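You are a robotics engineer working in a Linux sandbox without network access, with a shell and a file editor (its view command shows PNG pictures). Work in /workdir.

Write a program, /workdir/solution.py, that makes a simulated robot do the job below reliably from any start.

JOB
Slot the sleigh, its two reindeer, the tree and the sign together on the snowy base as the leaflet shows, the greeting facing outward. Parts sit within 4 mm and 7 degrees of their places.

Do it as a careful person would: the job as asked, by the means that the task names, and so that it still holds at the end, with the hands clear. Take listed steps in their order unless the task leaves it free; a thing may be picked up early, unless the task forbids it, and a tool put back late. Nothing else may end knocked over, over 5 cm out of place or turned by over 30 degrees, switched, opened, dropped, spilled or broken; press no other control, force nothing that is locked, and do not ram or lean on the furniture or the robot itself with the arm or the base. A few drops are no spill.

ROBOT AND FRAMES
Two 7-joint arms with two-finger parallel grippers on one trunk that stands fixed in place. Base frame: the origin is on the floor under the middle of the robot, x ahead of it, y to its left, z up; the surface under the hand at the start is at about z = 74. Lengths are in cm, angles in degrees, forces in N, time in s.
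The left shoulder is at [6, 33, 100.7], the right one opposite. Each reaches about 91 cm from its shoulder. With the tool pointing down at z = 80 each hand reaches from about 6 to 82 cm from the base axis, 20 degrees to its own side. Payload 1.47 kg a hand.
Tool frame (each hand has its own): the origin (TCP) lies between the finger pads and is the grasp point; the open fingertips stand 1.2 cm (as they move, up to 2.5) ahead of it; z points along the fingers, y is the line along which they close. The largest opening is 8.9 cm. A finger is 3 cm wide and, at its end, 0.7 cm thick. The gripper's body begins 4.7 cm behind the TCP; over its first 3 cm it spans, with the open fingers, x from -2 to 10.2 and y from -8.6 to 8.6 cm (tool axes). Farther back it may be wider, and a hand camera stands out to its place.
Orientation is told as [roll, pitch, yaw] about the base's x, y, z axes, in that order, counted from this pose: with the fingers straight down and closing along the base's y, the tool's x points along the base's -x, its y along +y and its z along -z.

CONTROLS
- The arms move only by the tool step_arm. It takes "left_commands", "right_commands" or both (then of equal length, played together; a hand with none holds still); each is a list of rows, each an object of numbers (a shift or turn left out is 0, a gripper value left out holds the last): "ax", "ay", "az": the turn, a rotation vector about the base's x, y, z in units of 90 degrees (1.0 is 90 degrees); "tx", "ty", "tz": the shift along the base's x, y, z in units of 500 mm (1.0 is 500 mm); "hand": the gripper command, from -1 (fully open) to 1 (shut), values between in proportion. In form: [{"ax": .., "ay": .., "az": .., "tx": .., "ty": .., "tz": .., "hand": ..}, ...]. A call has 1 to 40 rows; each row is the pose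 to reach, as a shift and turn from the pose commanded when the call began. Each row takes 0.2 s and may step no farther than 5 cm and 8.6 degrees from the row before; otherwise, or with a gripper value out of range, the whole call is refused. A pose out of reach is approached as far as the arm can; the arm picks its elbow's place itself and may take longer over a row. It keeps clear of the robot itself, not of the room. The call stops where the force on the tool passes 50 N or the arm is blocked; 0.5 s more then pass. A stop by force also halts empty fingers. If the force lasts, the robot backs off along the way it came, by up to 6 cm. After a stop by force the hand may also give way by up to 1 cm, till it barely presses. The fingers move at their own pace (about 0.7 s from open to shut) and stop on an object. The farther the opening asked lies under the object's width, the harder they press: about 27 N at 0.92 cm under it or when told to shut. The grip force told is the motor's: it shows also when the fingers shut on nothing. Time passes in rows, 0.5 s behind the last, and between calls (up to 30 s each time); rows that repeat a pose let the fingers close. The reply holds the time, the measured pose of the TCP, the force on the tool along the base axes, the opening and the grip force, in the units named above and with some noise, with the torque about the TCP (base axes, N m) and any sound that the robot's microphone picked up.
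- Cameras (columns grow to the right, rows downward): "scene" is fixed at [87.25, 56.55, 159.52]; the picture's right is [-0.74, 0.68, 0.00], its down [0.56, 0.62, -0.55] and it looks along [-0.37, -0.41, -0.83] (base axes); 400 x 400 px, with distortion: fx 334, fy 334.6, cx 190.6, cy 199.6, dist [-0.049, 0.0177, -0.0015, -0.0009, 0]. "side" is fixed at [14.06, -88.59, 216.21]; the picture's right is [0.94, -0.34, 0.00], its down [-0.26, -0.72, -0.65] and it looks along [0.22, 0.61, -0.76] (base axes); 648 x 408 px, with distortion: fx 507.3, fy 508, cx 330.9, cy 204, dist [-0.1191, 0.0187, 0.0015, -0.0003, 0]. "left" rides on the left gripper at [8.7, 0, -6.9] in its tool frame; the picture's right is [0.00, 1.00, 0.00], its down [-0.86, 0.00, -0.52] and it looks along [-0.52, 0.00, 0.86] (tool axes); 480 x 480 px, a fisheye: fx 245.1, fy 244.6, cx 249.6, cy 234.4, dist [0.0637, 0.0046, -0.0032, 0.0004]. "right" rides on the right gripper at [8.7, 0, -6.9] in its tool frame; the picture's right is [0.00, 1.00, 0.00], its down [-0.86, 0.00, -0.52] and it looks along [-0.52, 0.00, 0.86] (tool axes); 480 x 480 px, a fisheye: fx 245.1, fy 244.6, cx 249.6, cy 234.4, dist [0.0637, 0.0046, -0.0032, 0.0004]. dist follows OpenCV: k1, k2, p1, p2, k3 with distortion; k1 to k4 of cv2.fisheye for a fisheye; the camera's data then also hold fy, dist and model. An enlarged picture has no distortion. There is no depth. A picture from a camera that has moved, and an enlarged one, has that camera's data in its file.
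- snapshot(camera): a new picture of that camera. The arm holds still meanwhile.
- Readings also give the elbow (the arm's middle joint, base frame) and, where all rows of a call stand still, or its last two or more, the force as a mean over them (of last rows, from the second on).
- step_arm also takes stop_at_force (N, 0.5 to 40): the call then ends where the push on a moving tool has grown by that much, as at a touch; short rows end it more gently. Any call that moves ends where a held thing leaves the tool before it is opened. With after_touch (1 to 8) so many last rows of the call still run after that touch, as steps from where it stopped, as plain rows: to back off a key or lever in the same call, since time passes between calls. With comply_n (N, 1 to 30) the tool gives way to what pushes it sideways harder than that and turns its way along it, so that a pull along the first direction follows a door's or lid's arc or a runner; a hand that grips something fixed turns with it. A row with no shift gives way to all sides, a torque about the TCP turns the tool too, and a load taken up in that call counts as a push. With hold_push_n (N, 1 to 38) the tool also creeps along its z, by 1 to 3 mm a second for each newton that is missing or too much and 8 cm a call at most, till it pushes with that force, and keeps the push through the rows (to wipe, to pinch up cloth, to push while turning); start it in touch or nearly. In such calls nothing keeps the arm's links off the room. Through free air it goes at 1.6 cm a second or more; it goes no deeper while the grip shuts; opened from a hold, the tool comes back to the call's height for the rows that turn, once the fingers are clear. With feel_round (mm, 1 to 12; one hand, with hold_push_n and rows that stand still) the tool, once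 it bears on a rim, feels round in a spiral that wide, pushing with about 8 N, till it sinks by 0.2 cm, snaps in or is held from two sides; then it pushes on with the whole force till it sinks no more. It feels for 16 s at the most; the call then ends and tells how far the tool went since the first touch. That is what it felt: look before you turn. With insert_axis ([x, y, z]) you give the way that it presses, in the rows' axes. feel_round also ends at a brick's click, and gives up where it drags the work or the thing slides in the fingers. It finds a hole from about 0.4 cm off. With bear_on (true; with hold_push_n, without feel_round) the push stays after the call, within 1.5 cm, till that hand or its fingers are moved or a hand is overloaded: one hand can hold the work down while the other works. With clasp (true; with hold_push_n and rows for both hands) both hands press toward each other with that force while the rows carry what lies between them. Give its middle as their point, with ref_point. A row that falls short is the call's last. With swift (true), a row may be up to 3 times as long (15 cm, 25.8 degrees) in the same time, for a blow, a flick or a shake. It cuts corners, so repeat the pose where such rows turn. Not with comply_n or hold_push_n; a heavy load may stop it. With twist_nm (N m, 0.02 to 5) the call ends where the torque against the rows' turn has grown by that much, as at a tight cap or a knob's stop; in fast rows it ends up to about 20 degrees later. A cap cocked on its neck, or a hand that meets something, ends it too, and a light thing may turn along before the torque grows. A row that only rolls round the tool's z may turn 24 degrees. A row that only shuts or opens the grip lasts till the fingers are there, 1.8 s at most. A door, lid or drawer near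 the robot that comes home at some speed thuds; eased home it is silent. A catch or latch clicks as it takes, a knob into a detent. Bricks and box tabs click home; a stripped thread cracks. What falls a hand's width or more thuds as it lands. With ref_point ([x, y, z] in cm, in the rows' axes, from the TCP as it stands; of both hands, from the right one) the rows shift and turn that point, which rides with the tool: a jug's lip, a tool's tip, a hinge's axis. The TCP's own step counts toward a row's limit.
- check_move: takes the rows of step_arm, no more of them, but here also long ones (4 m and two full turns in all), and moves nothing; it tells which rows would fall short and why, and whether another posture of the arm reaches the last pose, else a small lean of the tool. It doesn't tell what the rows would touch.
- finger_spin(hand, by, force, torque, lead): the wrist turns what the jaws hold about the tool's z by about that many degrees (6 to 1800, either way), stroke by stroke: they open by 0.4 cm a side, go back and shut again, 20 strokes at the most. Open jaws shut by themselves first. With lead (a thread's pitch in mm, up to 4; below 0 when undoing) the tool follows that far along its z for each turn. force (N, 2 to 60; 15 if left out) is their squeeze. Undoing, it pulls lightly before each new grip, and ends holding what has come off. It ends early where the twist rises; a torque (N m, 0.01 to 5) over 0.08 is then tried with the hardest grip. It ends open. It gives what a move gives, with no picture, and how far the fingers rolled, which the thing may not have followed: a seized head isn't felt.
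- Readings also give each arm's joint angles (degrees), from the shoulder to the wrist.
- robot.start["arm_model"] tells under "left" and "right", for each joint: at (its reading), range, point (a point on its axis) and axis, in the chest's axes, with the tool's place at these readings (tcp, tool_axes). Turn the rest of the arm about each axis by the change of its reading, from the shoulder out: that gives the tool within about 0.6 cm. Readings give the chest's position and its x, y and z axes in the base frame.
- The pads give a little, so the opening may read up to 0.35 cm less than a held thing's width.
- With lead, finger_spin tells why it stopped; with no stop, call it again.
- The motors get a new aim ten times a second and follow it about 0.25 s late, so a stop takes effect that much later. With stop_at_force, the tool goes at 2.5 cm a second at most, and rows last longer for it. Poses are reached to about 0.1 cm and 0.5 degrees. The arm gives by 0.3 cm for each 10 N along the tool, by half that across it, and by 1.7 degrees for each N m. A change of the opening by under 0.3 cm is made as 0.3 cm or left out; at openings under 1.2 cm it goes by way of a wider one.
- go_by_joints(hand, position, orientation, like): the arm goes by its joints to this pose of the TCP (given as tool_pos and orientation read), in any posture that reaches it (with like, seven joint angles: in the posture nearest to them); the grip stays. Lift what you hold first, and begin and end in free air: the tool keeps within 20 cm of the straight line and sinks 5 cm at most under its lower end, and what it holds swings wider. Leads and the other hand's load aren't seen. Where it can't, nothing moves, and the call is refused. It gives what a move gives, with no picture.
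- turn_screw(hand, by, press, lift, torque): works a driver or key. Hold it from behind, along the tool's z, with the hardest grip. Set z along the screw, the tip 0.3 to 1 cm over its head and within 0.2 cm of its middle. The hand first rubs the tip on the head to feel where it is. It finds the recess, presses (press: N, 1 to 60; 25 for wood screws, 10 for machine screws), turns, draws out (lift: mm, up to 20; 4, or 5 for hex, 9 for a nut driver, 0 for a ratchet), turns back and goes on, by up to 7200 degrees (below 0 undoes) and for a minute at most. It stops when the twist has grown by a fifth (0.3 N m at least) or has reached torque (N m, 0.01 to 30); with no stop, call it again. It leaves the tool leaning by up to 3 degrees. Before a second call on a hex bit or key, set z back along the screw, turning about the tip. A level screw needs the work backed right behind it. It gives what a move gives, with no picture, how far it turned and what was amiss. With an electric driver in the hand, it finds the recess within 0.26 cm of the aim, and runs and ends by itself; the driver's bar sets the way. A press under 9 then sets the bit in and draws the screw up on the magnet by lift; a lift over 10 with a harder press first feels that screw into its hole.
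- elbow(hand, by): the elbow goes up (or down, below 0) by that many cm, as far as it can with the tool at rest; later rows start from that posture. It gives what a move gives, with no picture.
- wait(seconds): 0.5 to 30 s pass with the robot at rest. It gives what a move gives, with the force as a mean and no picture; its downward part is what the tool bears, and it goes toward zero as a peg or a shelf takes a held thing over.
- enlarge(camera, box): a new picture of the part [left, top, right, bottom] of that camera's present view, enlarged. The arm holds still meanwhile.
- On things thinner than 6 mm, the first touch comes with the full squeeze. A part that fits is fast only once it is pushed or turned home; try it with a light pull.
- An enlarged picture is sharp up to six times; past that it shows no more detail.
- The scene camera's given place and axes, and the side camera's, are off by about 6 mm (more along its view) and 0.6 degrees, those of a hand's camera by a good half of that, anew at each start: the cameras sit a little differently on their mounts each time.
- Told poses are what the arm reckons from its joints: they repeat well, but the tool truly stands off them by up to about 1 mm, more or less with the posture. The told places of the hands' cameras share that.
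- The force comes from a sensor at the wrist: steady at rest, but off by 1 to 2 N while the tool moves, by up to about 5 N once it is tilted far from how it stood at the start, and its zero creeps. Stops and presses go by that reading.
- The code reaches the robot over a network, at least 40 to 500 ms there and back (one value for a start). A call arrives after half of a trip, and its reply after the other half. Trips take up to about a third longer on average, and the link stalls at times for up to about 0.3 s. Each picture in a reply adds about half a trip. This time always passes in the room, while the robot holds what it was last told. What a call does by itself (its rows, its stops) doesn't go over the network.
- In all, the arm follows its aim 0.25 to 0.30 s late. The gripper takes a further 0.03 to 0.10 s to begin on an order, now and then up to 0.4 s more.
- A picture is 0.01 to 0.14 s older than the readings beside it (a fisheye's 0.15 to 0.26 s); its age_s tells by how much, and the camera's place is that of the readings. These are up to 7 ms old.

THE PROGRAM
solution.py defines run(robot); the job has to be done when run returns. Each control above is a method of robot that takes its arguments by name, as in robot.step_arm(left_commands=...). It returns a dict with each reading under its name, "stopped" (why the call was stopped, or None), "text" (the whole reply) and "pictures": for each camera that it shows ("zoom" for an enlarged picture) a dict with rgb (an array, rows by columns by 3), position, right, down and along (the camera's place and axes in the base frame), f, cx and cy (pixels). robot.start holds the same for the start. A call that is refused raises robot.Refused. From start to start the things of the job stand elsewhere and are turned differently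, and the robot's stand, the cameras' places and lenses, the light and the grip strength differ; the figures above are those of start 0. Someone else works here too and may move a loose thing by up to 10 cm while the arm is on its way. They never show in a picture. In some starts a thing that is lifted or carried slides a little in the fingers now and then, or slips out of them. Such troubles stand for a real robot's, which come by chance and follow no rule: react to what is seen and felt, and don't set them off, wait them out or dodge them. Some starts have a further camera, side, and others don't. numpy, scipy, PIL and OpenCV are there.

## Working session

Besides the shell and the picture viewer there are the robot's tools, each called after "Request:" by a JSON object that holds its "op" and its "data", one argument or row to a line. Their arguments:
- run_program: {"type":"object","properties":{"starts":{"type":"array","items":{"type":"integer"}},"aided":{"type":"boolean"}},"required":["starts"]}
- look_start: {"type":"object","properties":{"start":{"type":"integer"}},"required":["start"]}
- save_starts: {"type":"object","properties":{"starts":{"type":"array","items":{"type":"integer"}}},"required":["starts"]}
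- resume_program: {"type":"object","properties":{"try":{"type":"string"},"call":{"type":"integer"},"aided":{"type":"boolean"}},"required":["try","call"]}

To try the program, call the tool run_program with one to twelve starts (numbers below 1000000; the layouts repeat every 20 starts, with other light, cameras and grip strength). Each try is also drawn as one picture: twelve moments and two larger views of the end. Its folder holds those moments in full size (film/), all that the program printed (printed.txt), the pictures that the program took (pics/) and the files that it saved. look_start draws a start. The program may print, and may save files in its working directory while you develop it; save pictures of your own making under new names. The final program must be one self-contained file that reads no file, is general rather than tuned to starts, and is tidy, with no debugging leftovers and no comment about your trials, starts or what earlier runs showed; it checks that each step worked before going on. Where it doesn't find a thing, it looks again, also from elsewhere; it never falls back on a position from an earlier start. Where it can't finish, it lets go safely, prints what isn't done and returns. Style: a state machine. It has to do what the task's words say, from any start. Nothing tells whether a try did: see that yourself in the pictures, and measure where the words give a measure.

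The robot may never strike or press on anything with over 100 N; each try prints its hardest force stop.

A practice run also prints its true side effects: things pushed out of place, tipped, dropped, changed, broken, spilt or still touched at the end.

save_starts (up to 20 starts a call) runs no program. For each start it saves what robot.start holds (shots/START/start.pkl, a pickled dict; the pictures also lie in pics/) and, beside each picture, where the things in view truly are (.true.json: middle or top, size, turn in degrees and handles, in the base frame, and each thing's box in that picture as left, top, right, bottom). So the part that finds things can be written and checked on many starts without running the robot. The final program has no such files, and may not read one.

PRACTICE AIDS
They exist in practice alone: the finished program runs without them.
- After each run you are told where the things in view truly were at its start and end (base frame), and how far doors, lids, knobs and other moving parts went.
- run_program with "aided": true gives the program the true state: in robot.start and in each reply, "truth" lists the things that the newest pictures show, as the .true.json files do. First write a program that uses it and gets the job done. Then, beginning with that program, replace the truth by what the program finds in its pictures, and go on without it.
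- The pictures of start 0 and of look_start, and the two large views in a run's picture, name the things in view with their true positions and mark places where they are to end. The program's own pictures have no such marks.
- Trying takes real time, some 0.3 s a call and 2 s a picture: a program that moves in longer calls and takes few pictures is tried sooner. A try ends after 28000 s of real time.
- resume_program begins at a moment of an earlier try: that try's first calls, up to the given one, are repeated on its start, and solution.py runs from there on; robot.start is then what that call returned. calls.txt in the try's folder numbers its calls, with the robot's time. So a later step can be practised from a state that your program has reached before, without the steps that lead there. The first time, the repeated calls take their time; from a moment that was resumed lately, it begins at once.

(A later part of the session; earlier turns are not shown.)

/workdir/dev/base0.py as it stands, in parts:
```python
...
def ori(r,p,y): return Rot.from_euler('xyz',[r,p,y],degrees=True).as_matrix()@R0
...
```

View /workdir/tmp/rrack_s.png

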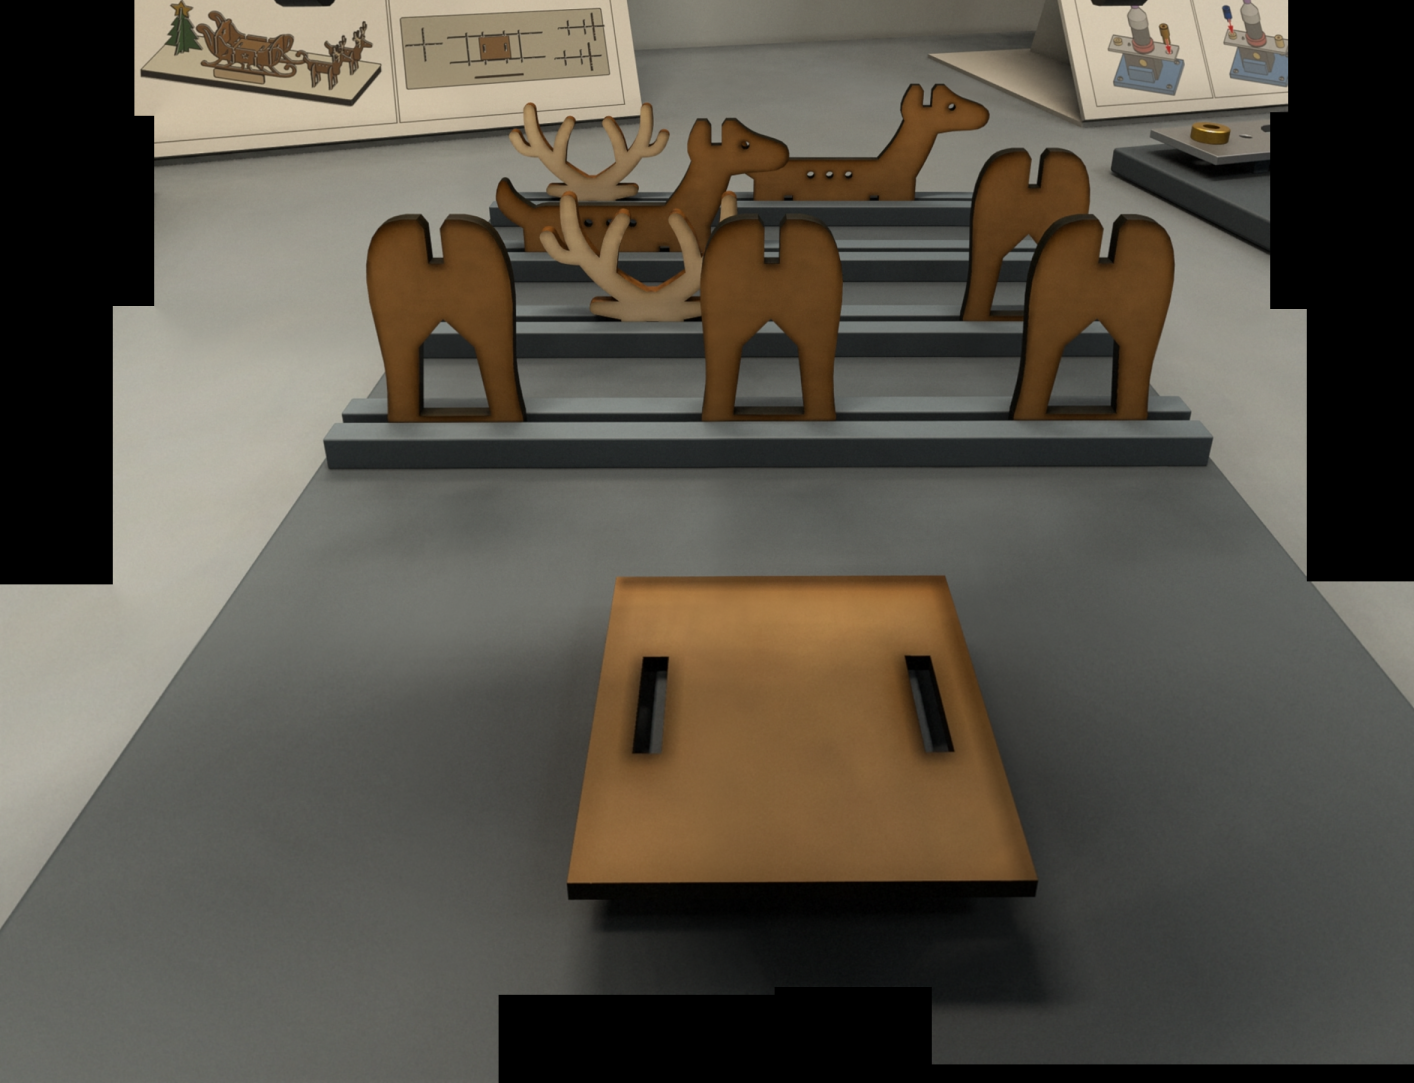

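View /workdir/tmp/lrack_s.png

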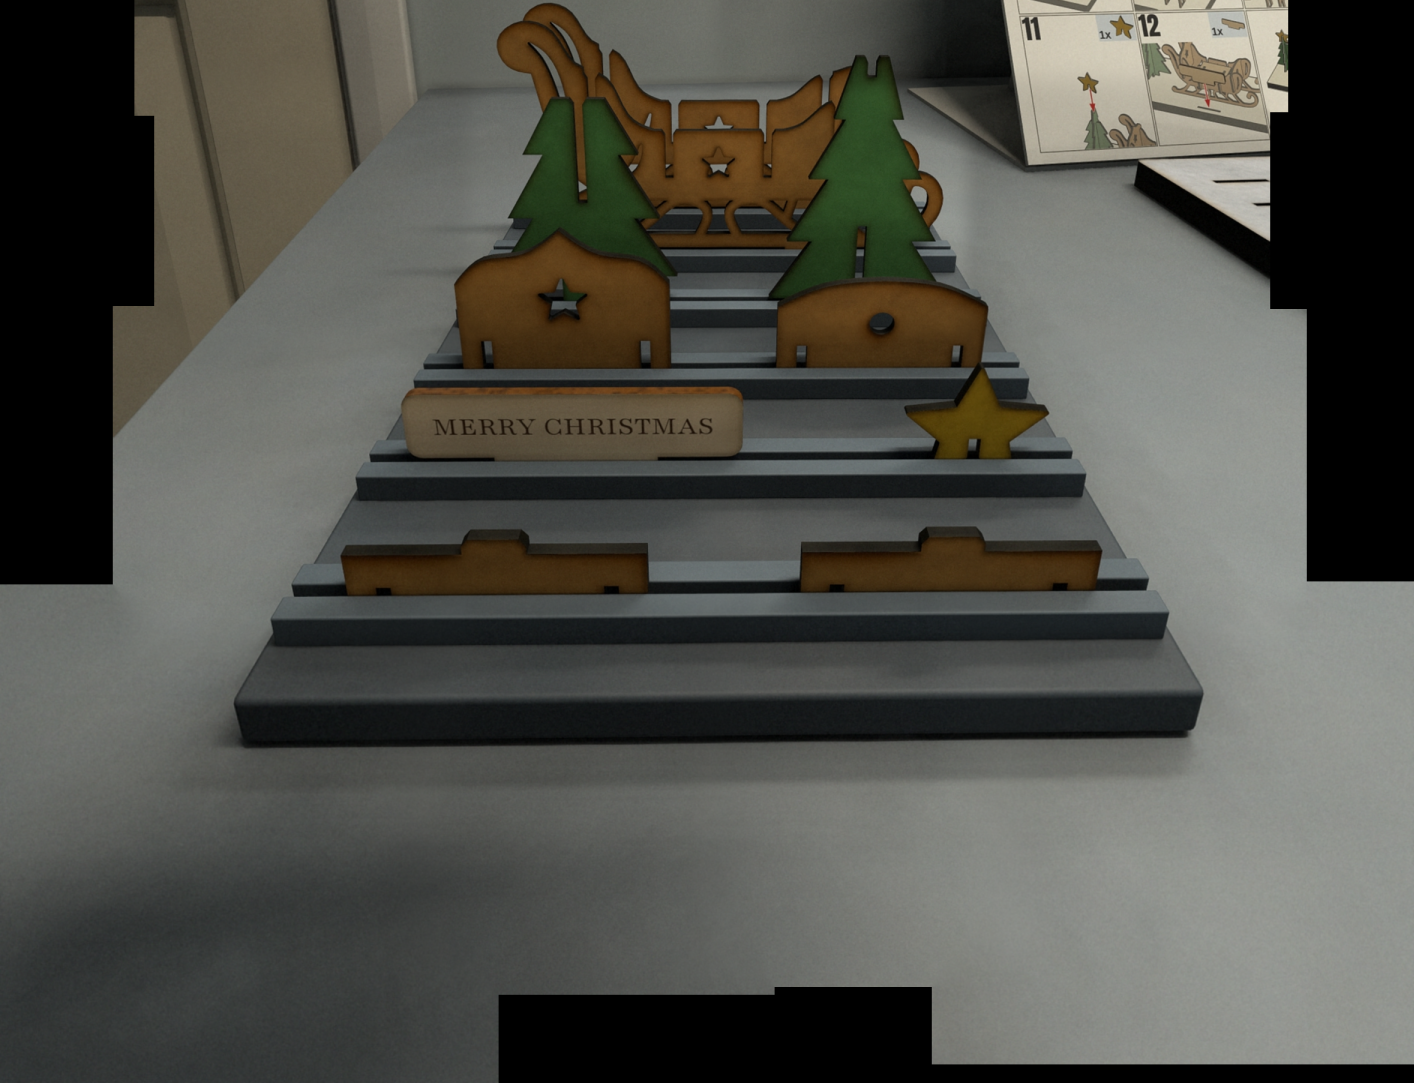

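View /workdir/tmp/leaf_c.png

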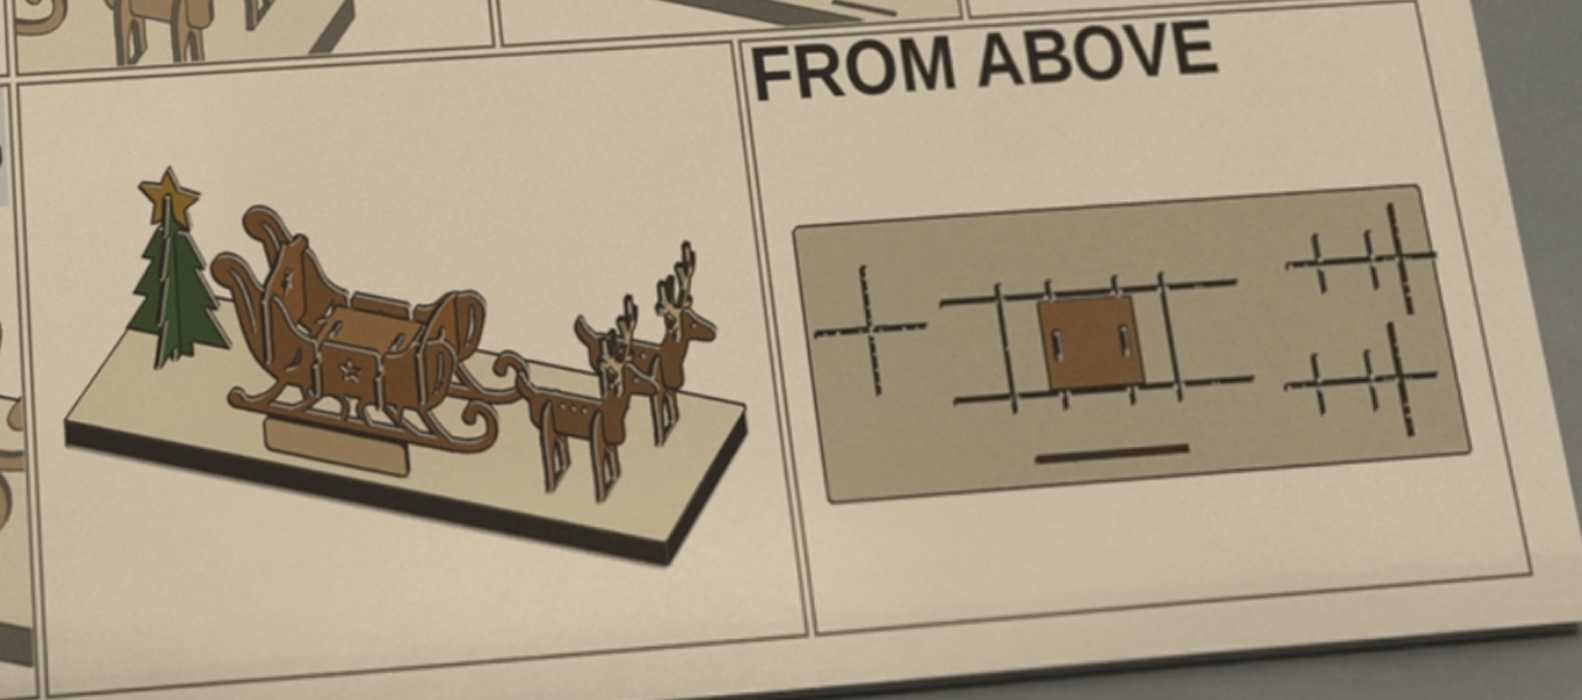

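```bash
cd /workdir; cat > dev/look1.py <<'EOF'
import json,pickle,numpy as np,sys
sys.path.insert(0,'dev')
from base0 import *
np.set_printoptions(precision=3,suppress=True,linewidth=200)
rel={}
for i in range(20):
    s=pickle.load(open(f'shots/{i}/start.pkl','rb'))
    out=[]
    for h in ['left','right']:
        p=s['pictures'][h]; R=ori(*s[h+'_orientation']); t=np.array(s[h+'_tool_pos'])
        out+= [R.T@(p['position']-t), R.T@p['along']]
    print(i,*out,p['f'],p['cx'],p['cy'],p['rgb'].shape, s['pictures']['scene']['position'], s['pictures']['scene']['f'])
    th=json.load(open(f'shots/{i}/pics/000_scene.true.json'))['things']
    if len(th)!=16: print('   n',len(th))
    for grp,ref in ((th[1:7]+th[8:12],th[1]),([th[7]]+th[12:],th[7])):
        P=np.array([t['centre'][:2] for t in grp]); 
        a=np.radians(ref['yaw']); R=np.array([[np.cos(a),np.sin(a)],[-np.sin(a),np.cos(a)]])
        for k,t in enumerate(grp):
            rel.setdefault((ref['name'],k,t['name']),[]).append(list(R@(P[k]-P.mean(0)))+[t['yaw']-ref['yaw']])
for k,v in rel.items(): print(k,np.mean(v,0),np.std(v,0),len(v))
EOF
python3 dev/look1.py
```

```text
0 [ 8.666  0.059 -6.98 ] [-0.516  0.     0.856] [ 8.63  0.04 -7.05] [-0.517  0.001  0.856] 245.1 249.6 234.4 (480, 480, 3) [ 87.25  56.55 159.52] 334.0
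1 [ 8.63 -0.01 -6.95] [-0.517 -0.001  0.856] [ 8.61  -0.045 -7.04 ] [-0.518  0.     0.856] 245.1 249.6 234.4 (480, 480, 3) [ 67.64 104.05 157.42] 526.8
2 [ 8.67  0.06 -6.95] [-0.517 -0.001  0.856] [ 8.612  0.063 -7.015] [-0.517 -0.001  0.856] 245.1 249.6 234.4 (480, 480, 3) [ -5.51 -82.17 221.76] 526.8
3 [ 8.71   0.065 -6.98 ] [-0.517  0.001  0.856] [ 8.668  0.06  -7.035] [-0.517  0.002  0.856] 245.1 249.6 234.4 (480, 480, 3) [ 91.07 -40.23 163.52] 356.3
4 [ 8.71 -0.04 -6.95] [-0.517  0.     0.856] [ 8.722 -0.02  -6.985] [-0.518  0.001  0.856] 245.1 249.6 234.4 (480, 480, 3) [-20.8  -88.79 217.32] 526.8
5 [ 8.716  0.049 -6.99 ] [-0.518 -0.002  0.856] [ 8.67   0.047 -7.03 ] [-0.518 -0.001  0.855] 245.1 249.6 234.4 (480, 480, 3) [ 21.38  68.48 193.77] 518.5
6 [ 8.79  0.07 -6.94] [-0.517 -0.     0.856] [ 8.66  0.06 -7.05] [-0.516 -0.     0.856] 245.1 249.6 234.4 (480, 480, 3) [ 10.35  75.59 212.94] 526.8
7 [ 8.618 -0.035 -6.975] [-0.517 -0.     0.856] [ 8.648 -0.05  -6.985] [-0.518  0.001  0.856] 245.1 249.6 234.4 (480, 480, 3) [ 50.23  58.26 162.76] 378.9
8 [ 8.75   0.025 -6.96 ] [-0.518 -0.     0.856] [ 8.72   0.055 -7.05 ] [-0.517  0.     0.856] 245.1 249.6 234.4 (480, 480, 3) [ 86.28  50.86 160.58] 356.9
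9 [ 8.68 -0.06 -6.96] [-0.518 -0.001  0.856] [ 8.69 -0.01 -7.  ] [-0.517 -0.     0.856] 245.1 249.6 234.4 (480, 480, 3) [  4.92  82.54 138.37] 511.8
10 [ 8.69  0.06 -6.98] [-0.517 -0.001  0.856] [ 8.66  0.06 -7.03] [-0.517  0.     0.856] 245.1 249.6 234.4 (480, 480, 3) [ 53.91  90.16 144.95] 394.8
11 [ 8.638 -0.05  -6.975] [-0.515  0.002  0.857] [ 8.68 -0.05 -7.04] [-0.516  0.     0.857] 245.1 249.6 234.4 (480, 480, 3) [ 39.61  91.73 155.54] 494.4
12 [ 8.71   0.025 -6.96 ] [-0.517  0.     0.856] [ 8.64   0.015 -7.02 ] [-0.517  0.001  0.856] 245.1 249.6 234.4 (480, 480, 3) [ 25.44  91.44 195.71] 526.8
13 [ 8.69   0.093 -6.96 ] [-0.518  0.002  0.855] [ 8.63  0.06 -7.  ] [-0.518  0.002  0.855] 245.1 249.6 234.4 (480, 480, 3) [ 36.08 -37.63 152.23] 379.5
14 [ 8.72   0.005 -6.99 ] [-0.517  0.     0.856] [ 8.71   0.015 -7.01 ] [-0.518  0.     0.855] 245.1 249.6 234.4 (480, 480, 3) [ -14.81 -130.64  202.57] 526.8
15 [ 8.698  0.09  -6.985] [-0.516 -0.001  0.857] [ 8.66  0.06 -7.06] [-0.517 -0.001  0.856] 245.1 249.6 234.4 (480, 480, 3) [ 86.9   56.44 152.33] 386.1
16 [ 8.67   0.045 -6.94 ] [-0.517 -0.001  0.856] [ 8.7   0.03 -7.  ] [-0.517 -0.     0.856] 245.1 249.6 234.4 (480, 480, 3) [ 24.47  90.28 190.86] 525.1
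17 [ 8.632  0.014 -6.955] [-0.516 -0.002  0.856] [ 8.62   0.005 -7.01 ] [-0.516 -0.001  0.856] 245.1 249.6 234.4 (480, 480, 3) [ 89.15 -53.77 150.13] 371.0
18 [ 8.658 -0.06  -6.955] [-0.517  0.001  0.856] [ 8.68  -0.017 -7.02 ] [-0.516 -0.     0.857] 245.1 249.6 234.4 (480, 480, 3) [ 84.45 -52.72 149.58] 363.7
19 [ 8.68 -0.08 -6.93] [-0.518  0.     0.855] [ 8.688  0.    -7.015] [-0.517  0.     0.856] 245.1 249.6 234.4 (480, 480, 3) [ 57.31 -60.15 159.93] 345.3
('sleigh wall', 0, 'sleigh wall') [-0.121  8.353  0.   ] [0.047 0.024 0.   ] 20
('sleigh wall', 1, 'seat bearer') [-5.339 -9.237  0.   ] [0.064 0.035 0.   ] 20
('sleigh wall', 2, 'sleigh wall') [-0.122 12.758  0.   ] [0.079 0.028 0.   ] 20
('sleigh wall', 3, 'seat bearer') [ 4.677 -9.239  0.   ] [0.063 0.04  0.   ] 20
('sleigh wall', 4, 'sleigh backrest') [-5.322 -0.435  0.   ] [0.029 0.039 0.   ] 20
('sleigh wall', 5, 'sleigh dashboard') [ 4.689 -0.436  0.   ] [0.018 0.037 0.   ] 20
('sleigh wall', 6, 'short tree half') [-5.314  3.958  0.   ] [0.035 0.045 0.   ] 20
('sleigh wall', 7, 'tall tree half') [4.685 3.954 0.   ] [0.041 0.038 0.   ] 20
('sleigh wall', 8, 'tree star') [ 6.481 -4.838  0.   ] [0.036 0.05  0.   ] 20
('sleigh wall', 9, 'greeting sign') [-4.314 -4.837  0.   ] [0.034 0.037 0.   ] 20
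('sleigh seat', 0, 'sleigh seat') [ 2.74  -8.318  0.   ] [0.049 0.03  0.   ] 20
('sleigh seat', 1, 'reindeer body') [-0.916  7.582  0.   ] [0.046 0.029 0.   ] 20
('sleigh seat', 2, 'reindeer leg piece') [-4.277 -1.236  0.   ] [0.03  0.023 0.   ] 20
('sleigh seat', 3, 'reindeer leg piece') [ 2.731 -1.214  0.   ] [0.025 0.027 0.   ] 20
('sleigh seat', 4, 'antler piece') [-0.277  3.187  0.   ] [0.028 0.028 0.   ] 20
```

```bash
cd /workdir; cat > dev/base1.py <<'EOF'
import numpy as np, cv2, pickle, time, json
from scipy.spatial.transform import Rotation as Rot
np.set_printoptions(precision=3,suppress=True,linewidth=200)
R0=np.diag([-1.,1,-1])
def ori(r,p,y): return Rot.from_euler('xyz',[r,p,y],degrees=True).as_matrix()@R0
def TT(R,p):
    T=np.eye(4); T[:3,:3]=R; T[:3,3]=p; return T
def rv(v): return Rot.from_rotvec(v,degrees=True).as_matrix()
def lg(R): return Rot.from_matrix(R).as_rotvec(degrees=True)
MOUNT=TT(np.array([[0,1,0],[-.8559,0,-.5171],[-.5171,0,.8559]]).T,[8.68,0,-6.99])
class X:
    def __init__(s,robot):
        s.r=robot; s.last=robot.start; s.n=0; s.rec=[]
        s.lens={h:robot.start['pictures'][h] for h in ('left','right') if h in robot.start['pictures']}
    def pose(s,h):
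        return TT(ori(*s.last[h+'_orientation']),s.last[h+'_tool_pos'])
    def rows(s,h,d,w,hand=None,step=4.0,hold=1,**kw):
        n=int(max(1,np.ceil(np.linalg.norm(d)/step),np.ceil(np.linalg.norm(w)/8)))
        rows=[]
        for i in list(range(1,n+1))+[n]*hold:
            a=i/n
            row=dict(tx=d[0]*a/50,ty=d[1]*a/50,tz=d[2]*a/50,ax=w[0]*a/90,ay=w[1]*a/90,az=w[2]*a/90)
            if hand is not None: row['hand']=hand
            rows.append(row)
        s.last=s.r.step_arm(**{h+'_commands':rows},**kw)
        if s.last['stopped']: print('STOPPED',s.last['stopped'])
        return s.last
    def move(s,h,p,R=None,**kw):
        T=s.pose(h)
        if R is None: R=T[:3,:3]
        s.rows(h,np.array(p)-T[:3,3],lg(R@T[:3,:3].T),**kw)
        e=s.err(h,p,R)
        if np.abs(e[:3]).max()>.25: print('short',h,p,e)
        return s.last
    def err(s,h,p,R):
        T=s.pose(h); return np.r_[np.array(p)-T[:3,3],lg(R@T[:3,:3].T)]
    def settle(s,h,p,R,n=3,verbose=False):
        for i in range(n):
            e=s.err(h,p,R)
            if verbose: print('   err',e,s.last['t'])
            if np.abs(e[:3]).max()<.015 and np.abs(e[3:]).max()<.11: break
            s.rows(h,e[:3],e[3:])
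        if verbose: print('   end',s.err(h,p,R))
    def grip(s,h,v):
        s.last=s.r.step_arm(**{h+'_commands':[dict(hand=v)]}); return s.last[h+'_width']
    def keep(s,r,p,name):
        q=dict(p); q['name']=name; q['read']={k:v for k,v in r.items() if k not in('pictures','text')}
        pickle.dump(q,open('p%03d_%s.pkl'%(s.n,name),'wb')); s.n+=1; s.last=r; return q
    def snap(s,cam,name):
        r=s.r.snapshot(camera=cam); return s.keep(r,r['pictures'][cam],name)
    def zoom(s,cam,box,name):
        r=s.r.enlarge(camera=cam,box=[int(b) for b in box]); return s.keep(r,r['pictures']['zoom'],name)
    def pix(s,h,P):
        L=s.lens[h]; C=np.linalg.inv(s.pose(h)@MOUNT); q=C[:3,:3]@np.array(P,float)+C[:3,3]
        r=np.hypot(q[0],q[1]); th=np.arctan2(r,q[2]); k=L['dist']; d=th*(1+k[0]*th**2+k[1]*th**4+k[2]*th**6+k[3]*th**8)
        return np.array([L['cx']+L['f']*d*q[0]/r,L['cy']+L['fy']*d*q[1]/r])
    def zoom_at(s,h,P,size,name):
        u=np.clip(s.pix(h,P),size/2,480-size/2); return s.zoom(h,[u[0]-size/2,u[1]-size/2,u[0]+size/2,u[1]+size/2],name)
EOF
cat dev/base1.py > solution.py; cat >> solution.py <<'EOF'
def run(robot):
    x=X(robot); rng=np.random.default_rng(0)
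    for h in ('right','left'):
        for i,(yaw,pit,rol,z,ax) in enumerate([(0,0,0,90,52),(0,0,0,90,46),(0,0,0,90,62),(0,0,0,84,52),(0,0,0,98,52),(0,-20,0,90,52),(0,20,0,90,52),(0,0,20,90,52),(0,0,-20,90,52),
               (45,0,0,90,52),(90,0,0,90,52),(90,-20,0,90,52),(90,0,0,90,60),(90,0,0,90,44),(135,0,0,90,52),(180,0,0,90,52),(90,0,0,95,52),(0,0,0,90,52),(-45,0,0,90,52),(-90,0,0,90,52)]):
            if h=='left': yaw=-yaw
            R=ori(rol,pit,yaw); aim=np.array([ax,12.2,75.6])
            d=R@MOUNT[:3,:3]@np.array([0,-.3,1]); c=aim-d*(z+7-75.6)/-d[2]
            p=c-R@MOUNT[:3,3]
            x.move(h,p,R)
            print(h,i,p); x.settle(h,p,R,verbose=i<6)
            q=x.zoom_at(h,aim,200,'base_'+h)
            C=np.linalg.inv(x.pose(h))@TT(np.c_[q['right'],q['down'],q['along']],q['position'])
            print('   mount',C[:3,3],lg(C[:3,:3]@MOUNT[:3,:3].T),x.last[h+'_joint angles'])
            if i in(0,10): x.snap(h,'basefish_'+h)
        x.move(h,[42,-25 if h=='right' else 25,100],ori(0,0,0))
    x.move('right',[42,0,100],ori(0,0,0))
    x.move('left',[42,22,100],ori(0,0,0))
    x.move('right',[42,-3,100],ori(0,0,0))
    for v in (-1,-.5,0,.5,.7,.8,.9,1):
        print('grip',v,x.grip('right',v),x.last['right_grasp_force'])
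        x.zoom('right',[130,200,370,440],'fing')
EOF
```

```text
(no output)
```

Request:
{"op": "run_program", "data": {
  "starts": [0]
}}

```text
start 0: the program crashed; ended at 4 s after 4 calls; force stops 0; side effects: none; picture: runs/004_start0/film.png
truly, at the start (base frame, cm): snowy base middle [53.9, 12.2, 74.8], turned -1.0 degrees; sleigh wall middle [62.7, 43.4, 80.5], turned -96.0 degrees; seat bearer middle [45.7, 50.3, 76.5], turned -96.0 degrees; sleigh wall middle [67.1, 43.0, 80.5], turned -96.0 degrees; seat bearer middle [44.7, 40.4, 76.5], turned -96.0 degrees; sleigh backrest middle [54.4, 49.5, 78.1], turned -96.0 degrees; sleigh dashboard middle [53.4, 39.5, 77.3], turned -96.0 degrees; sleigh seat middle [41.2, -14.6, 76.3], turned -104.0 degrees; short tree half middle [58.8, 49.0, 79.6], turned -96.0 degrees; tall tree half middle [57.8, 39.1, 80.3], turned -96.0 degrees; tree star middle [48.9, 38.2, 77.2], turned -96.0 degrees; greeting sign middle [50.0, 48.9, 76.8], turned -96.0 degrees; reindeer body middle [57.5, -15.0, 77.9], turned -104.0 degrees; reindeer leg piece middle [49.7, -9.6, 78.2], turned -104.0 degrees; reindeer leg piece middle [48.0, -16.4, 78.2], turned -104.0 degrees; antler piece middle [53.0, -14.5, 77.6], turned -104.0 degrees
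truly, at the end (base frame, cm): snowy base middle [53.9, 12.2, 74.8], turned -1.0 degrees; sleigh wall middle [62.7, 43.4, 80.5], turned -96.0 degrees; seat bearer middle [45.7, 50.3, 76.5], turned -96.0 degrees; sleigh wall middle [67.1, 43.0, 80.5], turned -96.0 degrees; seat bearer middle [44.7, 40.4, 76.5], turned -96.0 degrees; sleigh backrest middle [54.4, 49.5, 78.1], turned -96.0 degrees; sleigh dashboard middle [53.4, 39.5, 77.3], turned -96.0 degrees; sleigh seat middle [41.2, -14.6, 76.3], turned -104.0 degrees; short tree half middle [58.8, 49.0, 79.6], turned -96.0 degrees; tall tree half middle [57.8, 39.1, 80.3], turned -96.0 degrees; tree star middle [48.9, 38.2, 77.2], turned -96.0 degrees; greeting sign middle [50.0, 48.9, 76.8], turned -96.0 degrees; reindeer body middle [57.5, -15.0, 77.9], turned -104.0 degrees; reindeer leg piece middle [49.7, -9.6, 78.2], turned -104.0 degrees; reindeer leg piece middle [48.0, -16.4, 78.2], turned -104.0 degrees; antler piece middle [53.0, -14.5, 77.6], turned -104.0 degrees
right 0 [55.17 12.2  90.01]
   err [ 0.04  0.04  0.08  0.1  -0.1  -0.1 ] 2.0
   err [-0.   -0.03 -0.11  0.    0.    0.  ] 3.0
   err [ 0.01 -0.01  0.01  0.    0.    0.  ] 4.0
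   end [ 0.01 -0.01  0.01  0.    0.    0.  ]
Traceback (most recent call last):
  File "solution.py", line 71, in run
    C=np.linalg.inv(x.pose(h))@TT(np.c_[q['right'],q['down'],q['along']],q['position'])
                    ~~~~~~^^^
  File "solution.py", line 16, in pose
    return TT(ori(*s.last[h+'_orientation']),s.last[h+'_tool_pos'])
                   ~~~~~~^^^^^^^^^^^^^^^^^^
KeyError: 'right_orientation'
```

```bash
cd /workdir; python3 - <<'EOF'
import re
for f in ['dev/base1.py','solution.py']:
    s=open(f).read()
    s=s.replace("q=dict(p); q['name']=name; q['read']={k:v for k,v in r.items() if k not in('pictures','text')}","s.last={**s.last,**r}; q=dict(p); q['name']=name; q['read']={k:v for k,v in s.last.items() if k not in('pictures','text','arm_model')}; q['text']=r['text']")
    s=s.replace("s.n+=1; s.last=r; return q","s.n+=1; return q")
    open(f,'w').write(s)
EOF
```

```text
(no output)
```

Request:
{"op": "run_program", "data": {
  "starts": [0]
}}

```text
start 0: the program ran to its end; ended at 201 s after 224 calls; force stops 0; side effects: none; picture: runs/005_start0/film.png
truly, at the start (base frame, cm): snowy base middle [53.9, 12.2, 74.8], turned -1.0 degrees; sleigh wall middle [62.7, 43.4, 80.5], turned -96.0 degrees; seat bearer middle [45.7, 50.3, 76.5], turned -96.0 degrees; sleigh wall middle [67.1, 43.0, 80.5], turned -96.0 degrees; seat bearer middle [44.7, 40.4, 76.5], turned -96.0 degrees; sleigh backrest middle [54.4, 49.5, 78.1], turned -96.0 degrees; sleigh dashboard middle [53.4, 39.5, 77.3], turned -96.0 degrees; sleigh seat middle [41.2, -14.6, 76.3], turned -104.0 degrees; short tree half middle [58.8, 49.0, 79.6], turned -96.0 degrees; tall tree half middle [57.8, 39.1, 80.3], turned -96.0 degrees; tree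 star middle [48.9, 38.2, 77.2], turned -96.0 degrees; greeting sign middle [50.0, 48.9, 76.8], turned -96.0 degrees; reindeer body middle [57.5, -15.0, 77.9], turned -104.0 degrees; reindeer leg piece middle [49.7, -9.6, 78.2], turned -104.0 degrees; reindeer leg piece middle [48.0, -16.4, 78.2], turned -104.0 degrees; antler piece middle [53.0, -14.5, 77.6], turned -104.0 degrees
truly, at the end (base frame, cm): snowy base middle [53.9, 12.2, 74.8], turned -1.0 degrees; sleigh wall middle [62.7, 43.4, 80.5], turned -96.0 degrees; seat bearer middle [45.7, 50.3, 76.5], turned -96.0 degrees; sleigh wall middle [67.1, 43.0, 80.5], turned -96.0 degrees; seat bearer middle [44.7, 40.4, 76.5], turned -96.0 degrees; sleigh backrest middle [54.4, 49.5, 78.1], turned -96.0 degrees; sleigh dashboard middle [53.4, 39.5, 77.3], turned -96.0 degrees; sleigh seat middle [41.2, -14.6, 76.3], turned -104.0 degrees; short tree half middle [58.8, 49.0, 79.6], turned -96.0 degrees; tall tree half middle [57.8, 39.1, 80.3], turned -96.0 degrees; tree star middle [48.9, 38.2, 77.2], turned -96.0 degrees; greeting sign middle [50.0, 48.9, 76.8], turned -96.0 degrees; reindeer body middle [57.5, -15.0, 77.9], turned -104.0 degrees; reindeer leg piece middle [49.7, -9.6, 78.2], turned -104.0 degrees; reindeer leg piece middle [48.0, -16.4, 78.2], turned -104.0 degrees; antler piece middle [53.0, -14.5, 77.6], turned -104.0 degrees
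.2, 83.4, 172.1]
left 5 [47.873 12.2   93.4  ]
   err [ 0.003 -0.01  -0.02   0.188 -0.     0.168] 113.4
   err [-0.017  0.02  -0.01   0.094 -0.1    0.134] 114.4
   err [-0.017  0.02  -0.01   0.094 -0.1   -0.366] 115.4
   end [ 0.073 -0.05   0.09  -0.281  0.301  0.197]
   mount [ 8.609  0.052 -6.991] [-0.014  0.078 -0.088] [-57.1, -56.3, 76.2, 133.8, 60.7, 56.2, 167.1]
left 6 [59.849 12.2   87.463]
   mount [ 8.663  0.072 -6.968] [-0.014  0.032 -0.04 ] [-127.3, -61.1, 113.5, 66.0, 52.1, 102.4, 174.6]
left 7 [54.816  6.802 90.432]
   mount [ 8.662  0.088 -6.969] [-0.01   0.014 -0.039] [-94.8, -81.0, 80.2, 85.2, 61.8, 99.2, 175.2]
left 8 [54.816 17.598 90.432]
   mount [ 8.66   0.038 -6.967] [-0.037 -0.01  -0.053] [-101.2, -63.6, 83.6, 112.6, 79.8, 96.8, 146.1]
left 9 [54.241  9.959 90.01 ]
   mount [ 8.714  0.038 -6.955] [-0.002  0.062 -0.067] [-91.5, -70.5, 83.7, 102.6, 69.5, 91.2, 119.9]
left 10 [52.    9.03 90.01]
   mount [ 8.742 -0.004 -6.975] [ 0.005  0.029 -0.039] [-86.7, -66.4, 85.1, 106.2, 65.9, 88.0, 76.5]
left 11 [52.    16.327 93.4  ]
   mount [ 8.734  0.023 -6.982] [ 0.001  0.028 -0.13 ] [-92.5, -53.7, 81.2, 116.5, 71.4, 91.4, 60.1]
left 12 [60.    9.03 90.01]
   mount [ 8.742  0.001 -6.975] [ 0.053  0.072 -0.092] [-103.3, -66.5, 92.0, 88.3, 66.4, 88.5, 79.0]
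left 13 [44.    9.03 90.01]
   mount [ 8.738  0.    -6.985] [ 0.015  0.074 -0.1  ] [-69.9, -67.6, 78.3, 121.7, 65.0, 87.9, 76.6]
left 14 [49.759  9.959 90.01 ]
   mount [ 8.734 -0.048 -6.925] [ 0.083 -0.046 -0.099] [-80.7, -60.0, 85.9, 112.9, 60.7, 81.8, 32.3]
left 15 [48.83 12.2  90.01]
   mount [ 8.693 -0.054 -6.976] [ 0.08  -0.08  -0.067] [-78.8, -51.5, 87.5, 117.2, 54.1, 75.6, -12.3]
left 16 [52.    10.318 95.01 ]
   mount [ 8.748  0.008 -6.945] [ 0.095  0.026 -0.072] [-86.9, -63.1, 80.2, 104.1, 61.8, 91.8, 76.2]
left 17 [55.17 12.2  90.01]
   mount [ 8.642  0.055 -6.955] [-0.042  0.08  -0.104] [-95.0, -74.8, 80.8, 102.2, 73.1, 95.6, 160.7]
short left [54.241 14.441 90.01 ] [-0.569  1.261  0.01   0.012  0.364 26.5  ]
left 18 [54.241 14.441 90.01 ]
   mount [ 8.638  0.048 -6.941] [-0.067  0.01  -0.105] [-98.9, -91.1, 68.9, 103.8, 86.2, 110.5, 175.2]
short left [52.   15.37 90.01] [-2.8    2.22   0.01   0.015  0.385 71.7  ]
left 19 [52.   15.37 90.01]
   mount [ 8.641  0.038 -6.94 ] [-0.065  0.011 -0.104] [-98.9, -91.1, 68.9, 103.8, 86.2, 110.5, 175.2]
grip -1 8.88 0.0
grip -0.5 6.68 0.1
grip 0 4.48 0.1
grip 0.5 2.2 0.0
grip 0.7 1.27 0.1
grip 0.8 0.8 0.0
grip 0.9 0.41 0.1
grip 1 0.0 22.0
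```

```bash
cd /workdir; cat runs/005_start0/printed.txt | cut -c1-150 | head -130
```

```text
right 0 [55.17 12.2  90.01]
   err [ 0.04  0.04  0.08  0.1  -0.1  -0.1 ] 2.0
   err [-0.   -0.03 -0.11  0.    0.    0.  ] 3.0
   err [ 0.01 -0.01  0.01  0.    0.    0.  ] 4.0
   end [ 0.01 -0.01  0.01  0.    0.    0.  ]
   mount [ 8.62  0.04 -7.05] [-0.008  0.054 -0.095] [36.1, 44.9, 11.1, 63.6, -8.2, 72.3, -133.6]
right 1 [49.17 12.2  90.01]
   err [-0.04  0.04  0.02  0.    0.    0.  ] 5.4
   err [ 0.02 -0.05  0.05  0.    0.    0.  ] 6.4
   err [-0.04  0.03 -0.07  0.    0.    0.  ] 7.4
   end [ 0.04 -0.02  0.05  0.    0.    0.  ]
   mount [ 8.63  0.06 -7.06] [-0.011  0.067 -0.095] [36.9, 34.3, 12.9, 81.4, -7.9, 65.3, -129.1]
short right [65.17 12.2  90.01] [ 4.38  0.14  0.06  0.    0.   -0.1 ]
right 2 [65.17 12.2  90.01]
   err [ 4.38  0.14  0.06  0.    0.   -0.1 ] 10.0
   err [ 4.23  0.17  0.02 -0.1   0.1  -0.  ] 10.9
   err [ 4.2   0.22  0.03 -0.1   0.1  -0.  ] 11.7
   end [ 4.17  0.31  0.11 -0.1   0.1  -0.  ]
   mount [ 8.628  0.052 -7.035] [-0.024  0.008 -0.086] [37.2, 65.6, 8.4, 26.7, -7.7, 87.9, -139.0]
right 3 [56.715 12.2   84.01 ]
   err [-0.005  0.03   0.02  -0.1    0.1   -0.   ] 13.9
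   err [-0.025  0.01   0.01  -0.1    0.1   -0.   ] 14.9
   err [ 0.065 -0.07  -0.1    0.3   -0.2   -0.001] 15.9
   end [-0.015  0.     0.01  -0.1    0.1   -0.   ]
   mount [ 8.638  0.032 -7.055] [-0.008  0.016 -0.098] [37.9, 50.2, 6.5, 63.9, -5.5, 66.0, -135.8]
right 4 [53.11 12.2  98.01]
   err [ 0.07  0.03 -0.03 -0.1   0.2  -0.  ] 18.6
   err [-0.02 -0.04  0.02 -0.1   0.1  -0.  ] 19.6
   err [-0.03  -0.05   0.     0.3   -0.2   -0.001] 20.6
   end [-0.03  0.09  0.02 -0.1   0.1  -0.  ]
   mount [ 8.618  0.022 -7.015] [ 0.013  0.049 -0.098] [38.8, 39.4, 8.6, 59.5, -5.6, 81.4, -133.7]
right 5 [47.873 12.2   93.4  ]
   err [ 0.013 -0.02  -0.01   0.094 -0.1    0.134] 23.3
   err [ 0.023 -0.05  -0.01   0.094 -0.2    0.134] 24.3
   err [-0.057  0.02  -0.03  -0.282  0.199 -0.403] 25.3
   end [-0.047  0.02   0.07   0.094 -0.2    0.134]
   mount [ 8.63   0.049 -6.997] [-0.058  0.049 -0.065] [47.6, 21.4, 4.7, 99.0, -22.9, 49.5, -114.7]
short right [59.849 12.2   87.463] [ 3.269  0.    -1.547 -0.088 10.3    0.125]
right 6 [59.849 12.2   87.463]
   mount [ 8.624  0.027 -7.007] [-0.022 -0.005 -0.06 ] [37.4, 67.8, 9.8, 23.2, -2.7, 96.5, -138.4]
right 7 [54.816  6.802 90.432]
   mount [ 8.633  0.064 -7.022] [-0.027  0.073 -0.068] [21.6, 27.0, 15.5, 96.9, 12.9, 46.2, -153.2]
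short right [54.816 17.598 90.432] [  0.106   3.108   0.032 -11.7     0.01    0.1  ]
right 8 [54.816 17.598 90.432]
   mount [ 8.612  0.029 -7.038] [-0.072  0.087 -0.081] [45.7, 70.4, 5.2, 15.8, -10.6, 100.0, -133.4]
right 9 [54.241 14.441 90.01 ]
   mount [ 8.622  0.016 -7.055] [-0.016  0.065 -0.03 ] [36.9, 47.7, 13.5, 59.2, -10.0, 74.1, -176.3]
short right [52.   15.37 90.01] [-1.28   0.67   0.08  -0.276  0.159 23.2  ]
right 10 [52.   15.37 90.01]
   mount [ 8.624 -0.011 -7.   ] [-0.042 -0.04  -0.008] [13.1, 83.3, 104.7, 58.1, -92.2, 105.8, -175.2]
short right [52.     8.073 93.4  ] [-1.04  -6.387  3.28  18.628 -3.823 21.762]
right 11 [52.     8.073 93.4  ]
   mount [ 8.593 -0.043 -7.043] [-0.11   0.025 -0.076] [7.6, 83.4, 104.2, 65.7, -89.7, 103.0, -175.3]
short right [60.   15.37 90.01] [ 7.09   1.49  -0.33  -2.707  0.285 20.491]
right 12 [60.   15.37 90.01]
   mount [ 8.597 -0.022 -7.033] [-0.043 -0.    -0.078] [7.6, 83.4, 104.2, 65.7, -89.7, 102.9, -175.4]
short right [44.   15.37 90.01] [-8.68   1.44  -0.31  -2.707  0.273 19.992]
right 13 [44.   15.37 90.01]
   mount [ 8.615 -0.038 -7.034] [-0.05  -0.025 -0.055] [6.9, 84.5, 105.5, 68.4, -90.6, 103.7, -175.0]
short right [49.759 14.441 90.01 ] [-2.061  0.431 -0.25  -2.725 -0.845 63.983]
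right 14 [49.759 14.441 90.01 ]
   mount [ 8.602 -0.045 -7.023] [-0.034 -0.005 -0.07 ] [6.9, 84.5, 105.5, 68.4, -90.6, 103.7, -175.1]
short right [48.83 12.2  90.01] [ -2.99   -1.81   -0.25   -2.432  -2.022 108.972]
right 15 [48.83 12.2  90.01]
   mount [ 8.602 -0.045 -7.023] [-0.037 -0.008 -0.072] [6.9, 84.5, 105.5, 68.4, -90.6, 103.7, -175.1]
short right [52.    14.082 95.01 ] [ 0.18   0.072  4.75  -2.708  0.25  18.992]
right 16 [52.    14.082 95.01 ]
   mount [ 8.602 -0.045 -7.023] [-0.034 -0.005 -0.07 ] [6.9, 84.5, 105.5, 68.4, -90.6, 103.7, -175.1]
right 17 [55.17 12.2  90.01]
   mount [ 8.609  0.039 -7.03 ] [-0.067  0.059 -0.083] [9.8, 82.2, 102.9, 58.3, -89.6, 104.9, -111.3]
right 18 [54.241  9.959 90.01 ]
   mount [ 8.657  0.06  -7.055] [ 0.028  0.031 -0.099] [3.0, 84.3, 105.4, 68.7, -90.0, 106.1, -62.5]
right 19 [52.    9.03 90.01]
   mount [ 8.721  0.049 -7.03 ] [-0.022  0.049 -0.063] [-1.0, 85.0, 106.0, 76.8, -88.8, 106.7, -12.9]
left 0 [55.17 12.2  90.01]
   err [0.07 0.04 0.07 0.1  0.1  0.1 ] 90.3
   err [-0.06 -0.08 -0.1   0.    0.    0.  ] 91.3
   err [ 0.04 -0.02  0.04  0.    0.    0.  ] 92.4
   end [ 0.03 -0.02  0.03  0.    0.    0.  ]
   mount [ 8.67  0.05 -6.97] [-0.013  0.008 -0.075] [-94.9, -45.7, 101.0, 105.0, 47.7, 71.7, 171.7]
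left 1 [49.17 12.2  90.01]
   err [-0.06  0.03 -0.05  0.    0.1   0.  ] 94.7
   err [ 0.02 -0.03 -0.05  0.    0.    0.  ] 95.7
   err [-0.07  0.05  0.06  0.    0.    0.  ] 96.7
   end [ 0.04 -0.05 -0.02  0.    0.    0.  ]
   mount [ 8.66  0.04 -6.98] [-0.021  0.021 -0.063] [-78.8, -45.9, 90.2, 117.6, 49.5, 71.0, 170.7]
left 2 [65.17 12.2  90.01]
   err [ 0.06   0.02   0.08  -0.2   -0.3   -0.099] 99.6
   err [-0.04  0.04 -0.03  0.2   0.1   0.  ] 100.6
   err [ 0.01 -0.03 -0.03  0.2   0.1   0.  ] 101.7
   end [ 0.01  -0.03  -0.02  -0.2   -0.3    0.001]
   mount [ 8.677  0.054 -6.985] [ 0.012 -0.007 -0.099] [-118.9, -56.9, 109.5, 76.9, 52.8, 81.7, 172.9]
left 3 [56.715 12.2   84.01 ]
   err [ 0.005  0.     0.04  -0.1    0.2   -0.   ] 104.2
   err [-0.015  0.     0.04  -0.2    0.1   -0.   ] 105.2
   err [ 0.035  0.07  -0.05   0.2   -0.2   -0.   ] 106.2
   end [-0.025 -0.01  -0.06   0.2   -0.2   -0.   ]
   mount [ 8.644  0.056 -6.98 ] [-0.044  0.047 -0.058] [-100.3, -52.9, 106.5, 103.9, 55.4, 68.8, 168.0]
left 4 [53.11 12.2  98.01]
   err [ 0.06 -0.07  0.03 -0.2   0.2  -0.  ] 108.8
   err [-0.07  0.03  0.03 -0.2   0.1  -0.  ] 109.8
   err [-0.    0.08  0.02  0.2  -0.2  -0.  ] 110.9
   end [ 0.02 -0.06 -0.02 -0.2   0.2  -0.  ]
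   mount [ 8.636  0.044 -6.98 ] [-0.023  0.082 -0.071] [-87.8, -46.0, 87.6, 101.8, 46.2, 83.4, 172.1]
left 5 [47.873 12.2   93.4  ]
   err [ 0.003 -0.01  -0.02   0.188 -0.     0.168] 113.4
   err [-0.017  0.02  -0.01   0.094 -0.1    0.134] 114.4
   err [-0.017  0.02  -0.01   0.094 -0.1   -0.366] 115.4
   end [ 0.073 -0.05   0.09  -0.281  0.301  0.197]
   mount [ 8.609  0.052 -6.991] [-0.014  0.078 -0.088] [-57.1, -56.3, 76.2, 133.8, 60.7, 56.2, 167.1]
left 6 [59.849 12.2   87.463]
   mount [ 8.663  0.072 -6.968] [-0.014  0.032 -0.04 ] [-127.3, -61.1, 113.5, 66.0, 52.1, 102.4, 174.6]
left 7 [54.816  6.802 90.432]
   mount [ 8.662  0.088 -6.969] [-0.01   0.014 -0.039] [-94.8, -81.0, 80.2, 85.2, 61.8, 99.2, 175.2]
left 8 [54.816 17.598 90.432]
   mount [ 8.66   0.038 -6.967] [-0.037 -0.01  -0.053] [-101.2, -63.6, 83.6, 112.6, 79.8, 96.8, 146.1]
left 9 [54.241  9.959 90.01 ]
   mount [ 8.714  0.038 -6.955] [-0.002  0.062 -0.067] [-91.5, -70.5, 83.7, 102.6, 69.5, 91.2, 119.9]
left 10 [52.    9.03 90.01]
   mount [ 8.742 -0.004 -6.975] [ 0.005  0.029 -0.039] [-86.7, -66.4, 85.1, 106.2, 65.9, 88.0, 76.5]
left 11 [52.    16.327 93.4  ]
   mount [ 8.734  0.023 -6.982] [ 0.001  0.028 -0.13 ] [-92.5, -53.7, 81.2, 116.5, 71.4, 91.4, 60.1]
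left 12 [60.    9.03 90.01]
   mount [ 8.742  0.001 -6.975] [ 0.053  0.072 -0.092] [-103.3, -66.5, 92.0, 88.3, 66.4, 88.5, 79.0]
left 13 [44.    9.03 90.01]
   mount [ 8.738  0.    -6.985] [ 0.015  0.074 -0.1  ] [-69.9, -67.6, 78.3, 121.7, 65.0, 87.9, 76.6]
left 14 [49.759  9.959 90.01 ]
   mount [ 8.734 -0.048 -6.925] [ 0.083 -0.046 -0.099] [-80.7, -60.0, 85.9, 112.9, 60.7, 81.8, 32.3]
left 15 [48.83 12.2  90.01]
   mount [ 8.693 -0.054 -6.976] [ 0.08  -0.08  -0.067] [-78.8, -51.5, 87.5, 117.2, 54.1, 75.6, -12.3]
```

```bash
cd /workdir; cat > dev/vis0.py <<'EOF'
import sys; sys.path.insert(0,'/workdir/dev')
from base1 import *
import glob
from scipy.ndimage import map_coordinates, gaussian_filter
from scipy.optimize import least_squares
def load(pat): return [pickle.load(open(f,'rb')) for f in sorted(glob.glob(pat))]
def camT(p):
    R=np.c_[p['right'],p['down'],p['along']]; u,_,v=np.linalg.svd(R); return TT(u@v,p['position'])
def toolT(p,h): return TT(ori(*p['read'][h+'_orientation']),p['read'][h+'_tool_pos'])
def app(T,P): return np.asarray(P,float)@T[:3,:3].T+T[:3,3]
def proj(p,q):
    if p.get('model')=='fisheye':
        r=np.hypot(q[...,0],q[...,1]); th=np.arctan2(r,q[...,2]); k=p['dist']; d=th*(1+k[0]*th**2+k[1]*th**4+k[2]*th**6+k[3]*th**8)/r
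        return np.stack([p['cx']+p['f']*d*q[...,0],p['cy']+p['fy']*d*q[...,1]],-1)
    return np.stack([p['cx']+p['f']*q[...,0]/q[...,2],p['cy']+p.get('fy',p['f'])*q[...,1]/q[...,2]],-1)
def rect(p,C,T,xr,yr,res):
    xs=np.arange(xr[0],xr[1],res)+res/2; ys=np.arange(yr[1],yr[0],-res)-res/2
    G=np.stack(np.broadcast_arrays(xs[None],ys[:,None],0),-1)
    uv=proj(p,app(np.linalg.inv(C)@T,G)).astype(np.float32)
    return cv2.remap(p['rgb'],uv[...,0],uv[...,1],cv2.INTER_CUBIC)
def D(v): return TT(rv(v[3:6]),v[:3])
EOF
python3 - <<'EOF'
import sys; sys.path.insert(0,'/workdir/dev')
from vis0 import *
ps=load('runs/005_start0/p*_base_left.pkl')
B=TT(rv([0,0,-1]),[53.9,12.2,75.6])
ims=[rect(ps[i],camT(ps[i]),B,(-20,20),(-8,8),.04) for i in (12,13)]
f=load('runs/005_start0/p*fing.pkl')
im=np.vstack(ims)
cv2.imwrite('tmp/a.png',im[:,:,::-1])
cv2.imwrite('tmp/b.png',cv2.resize(np.hstack([f[i]['rgb'][:,:,::-1] for i in (0,2,4,7)]),None,fx=.75,fy=.75,interpolation=cv2.INTER_AREA))
print(ps[0]['text']); print(ps[0]['f'],ps[0]['cx'],ps[0]['cy'])
EOF
```

```text
1.97 times; it has an f, cx and cy of its own
482.1 241.4 416.4
```

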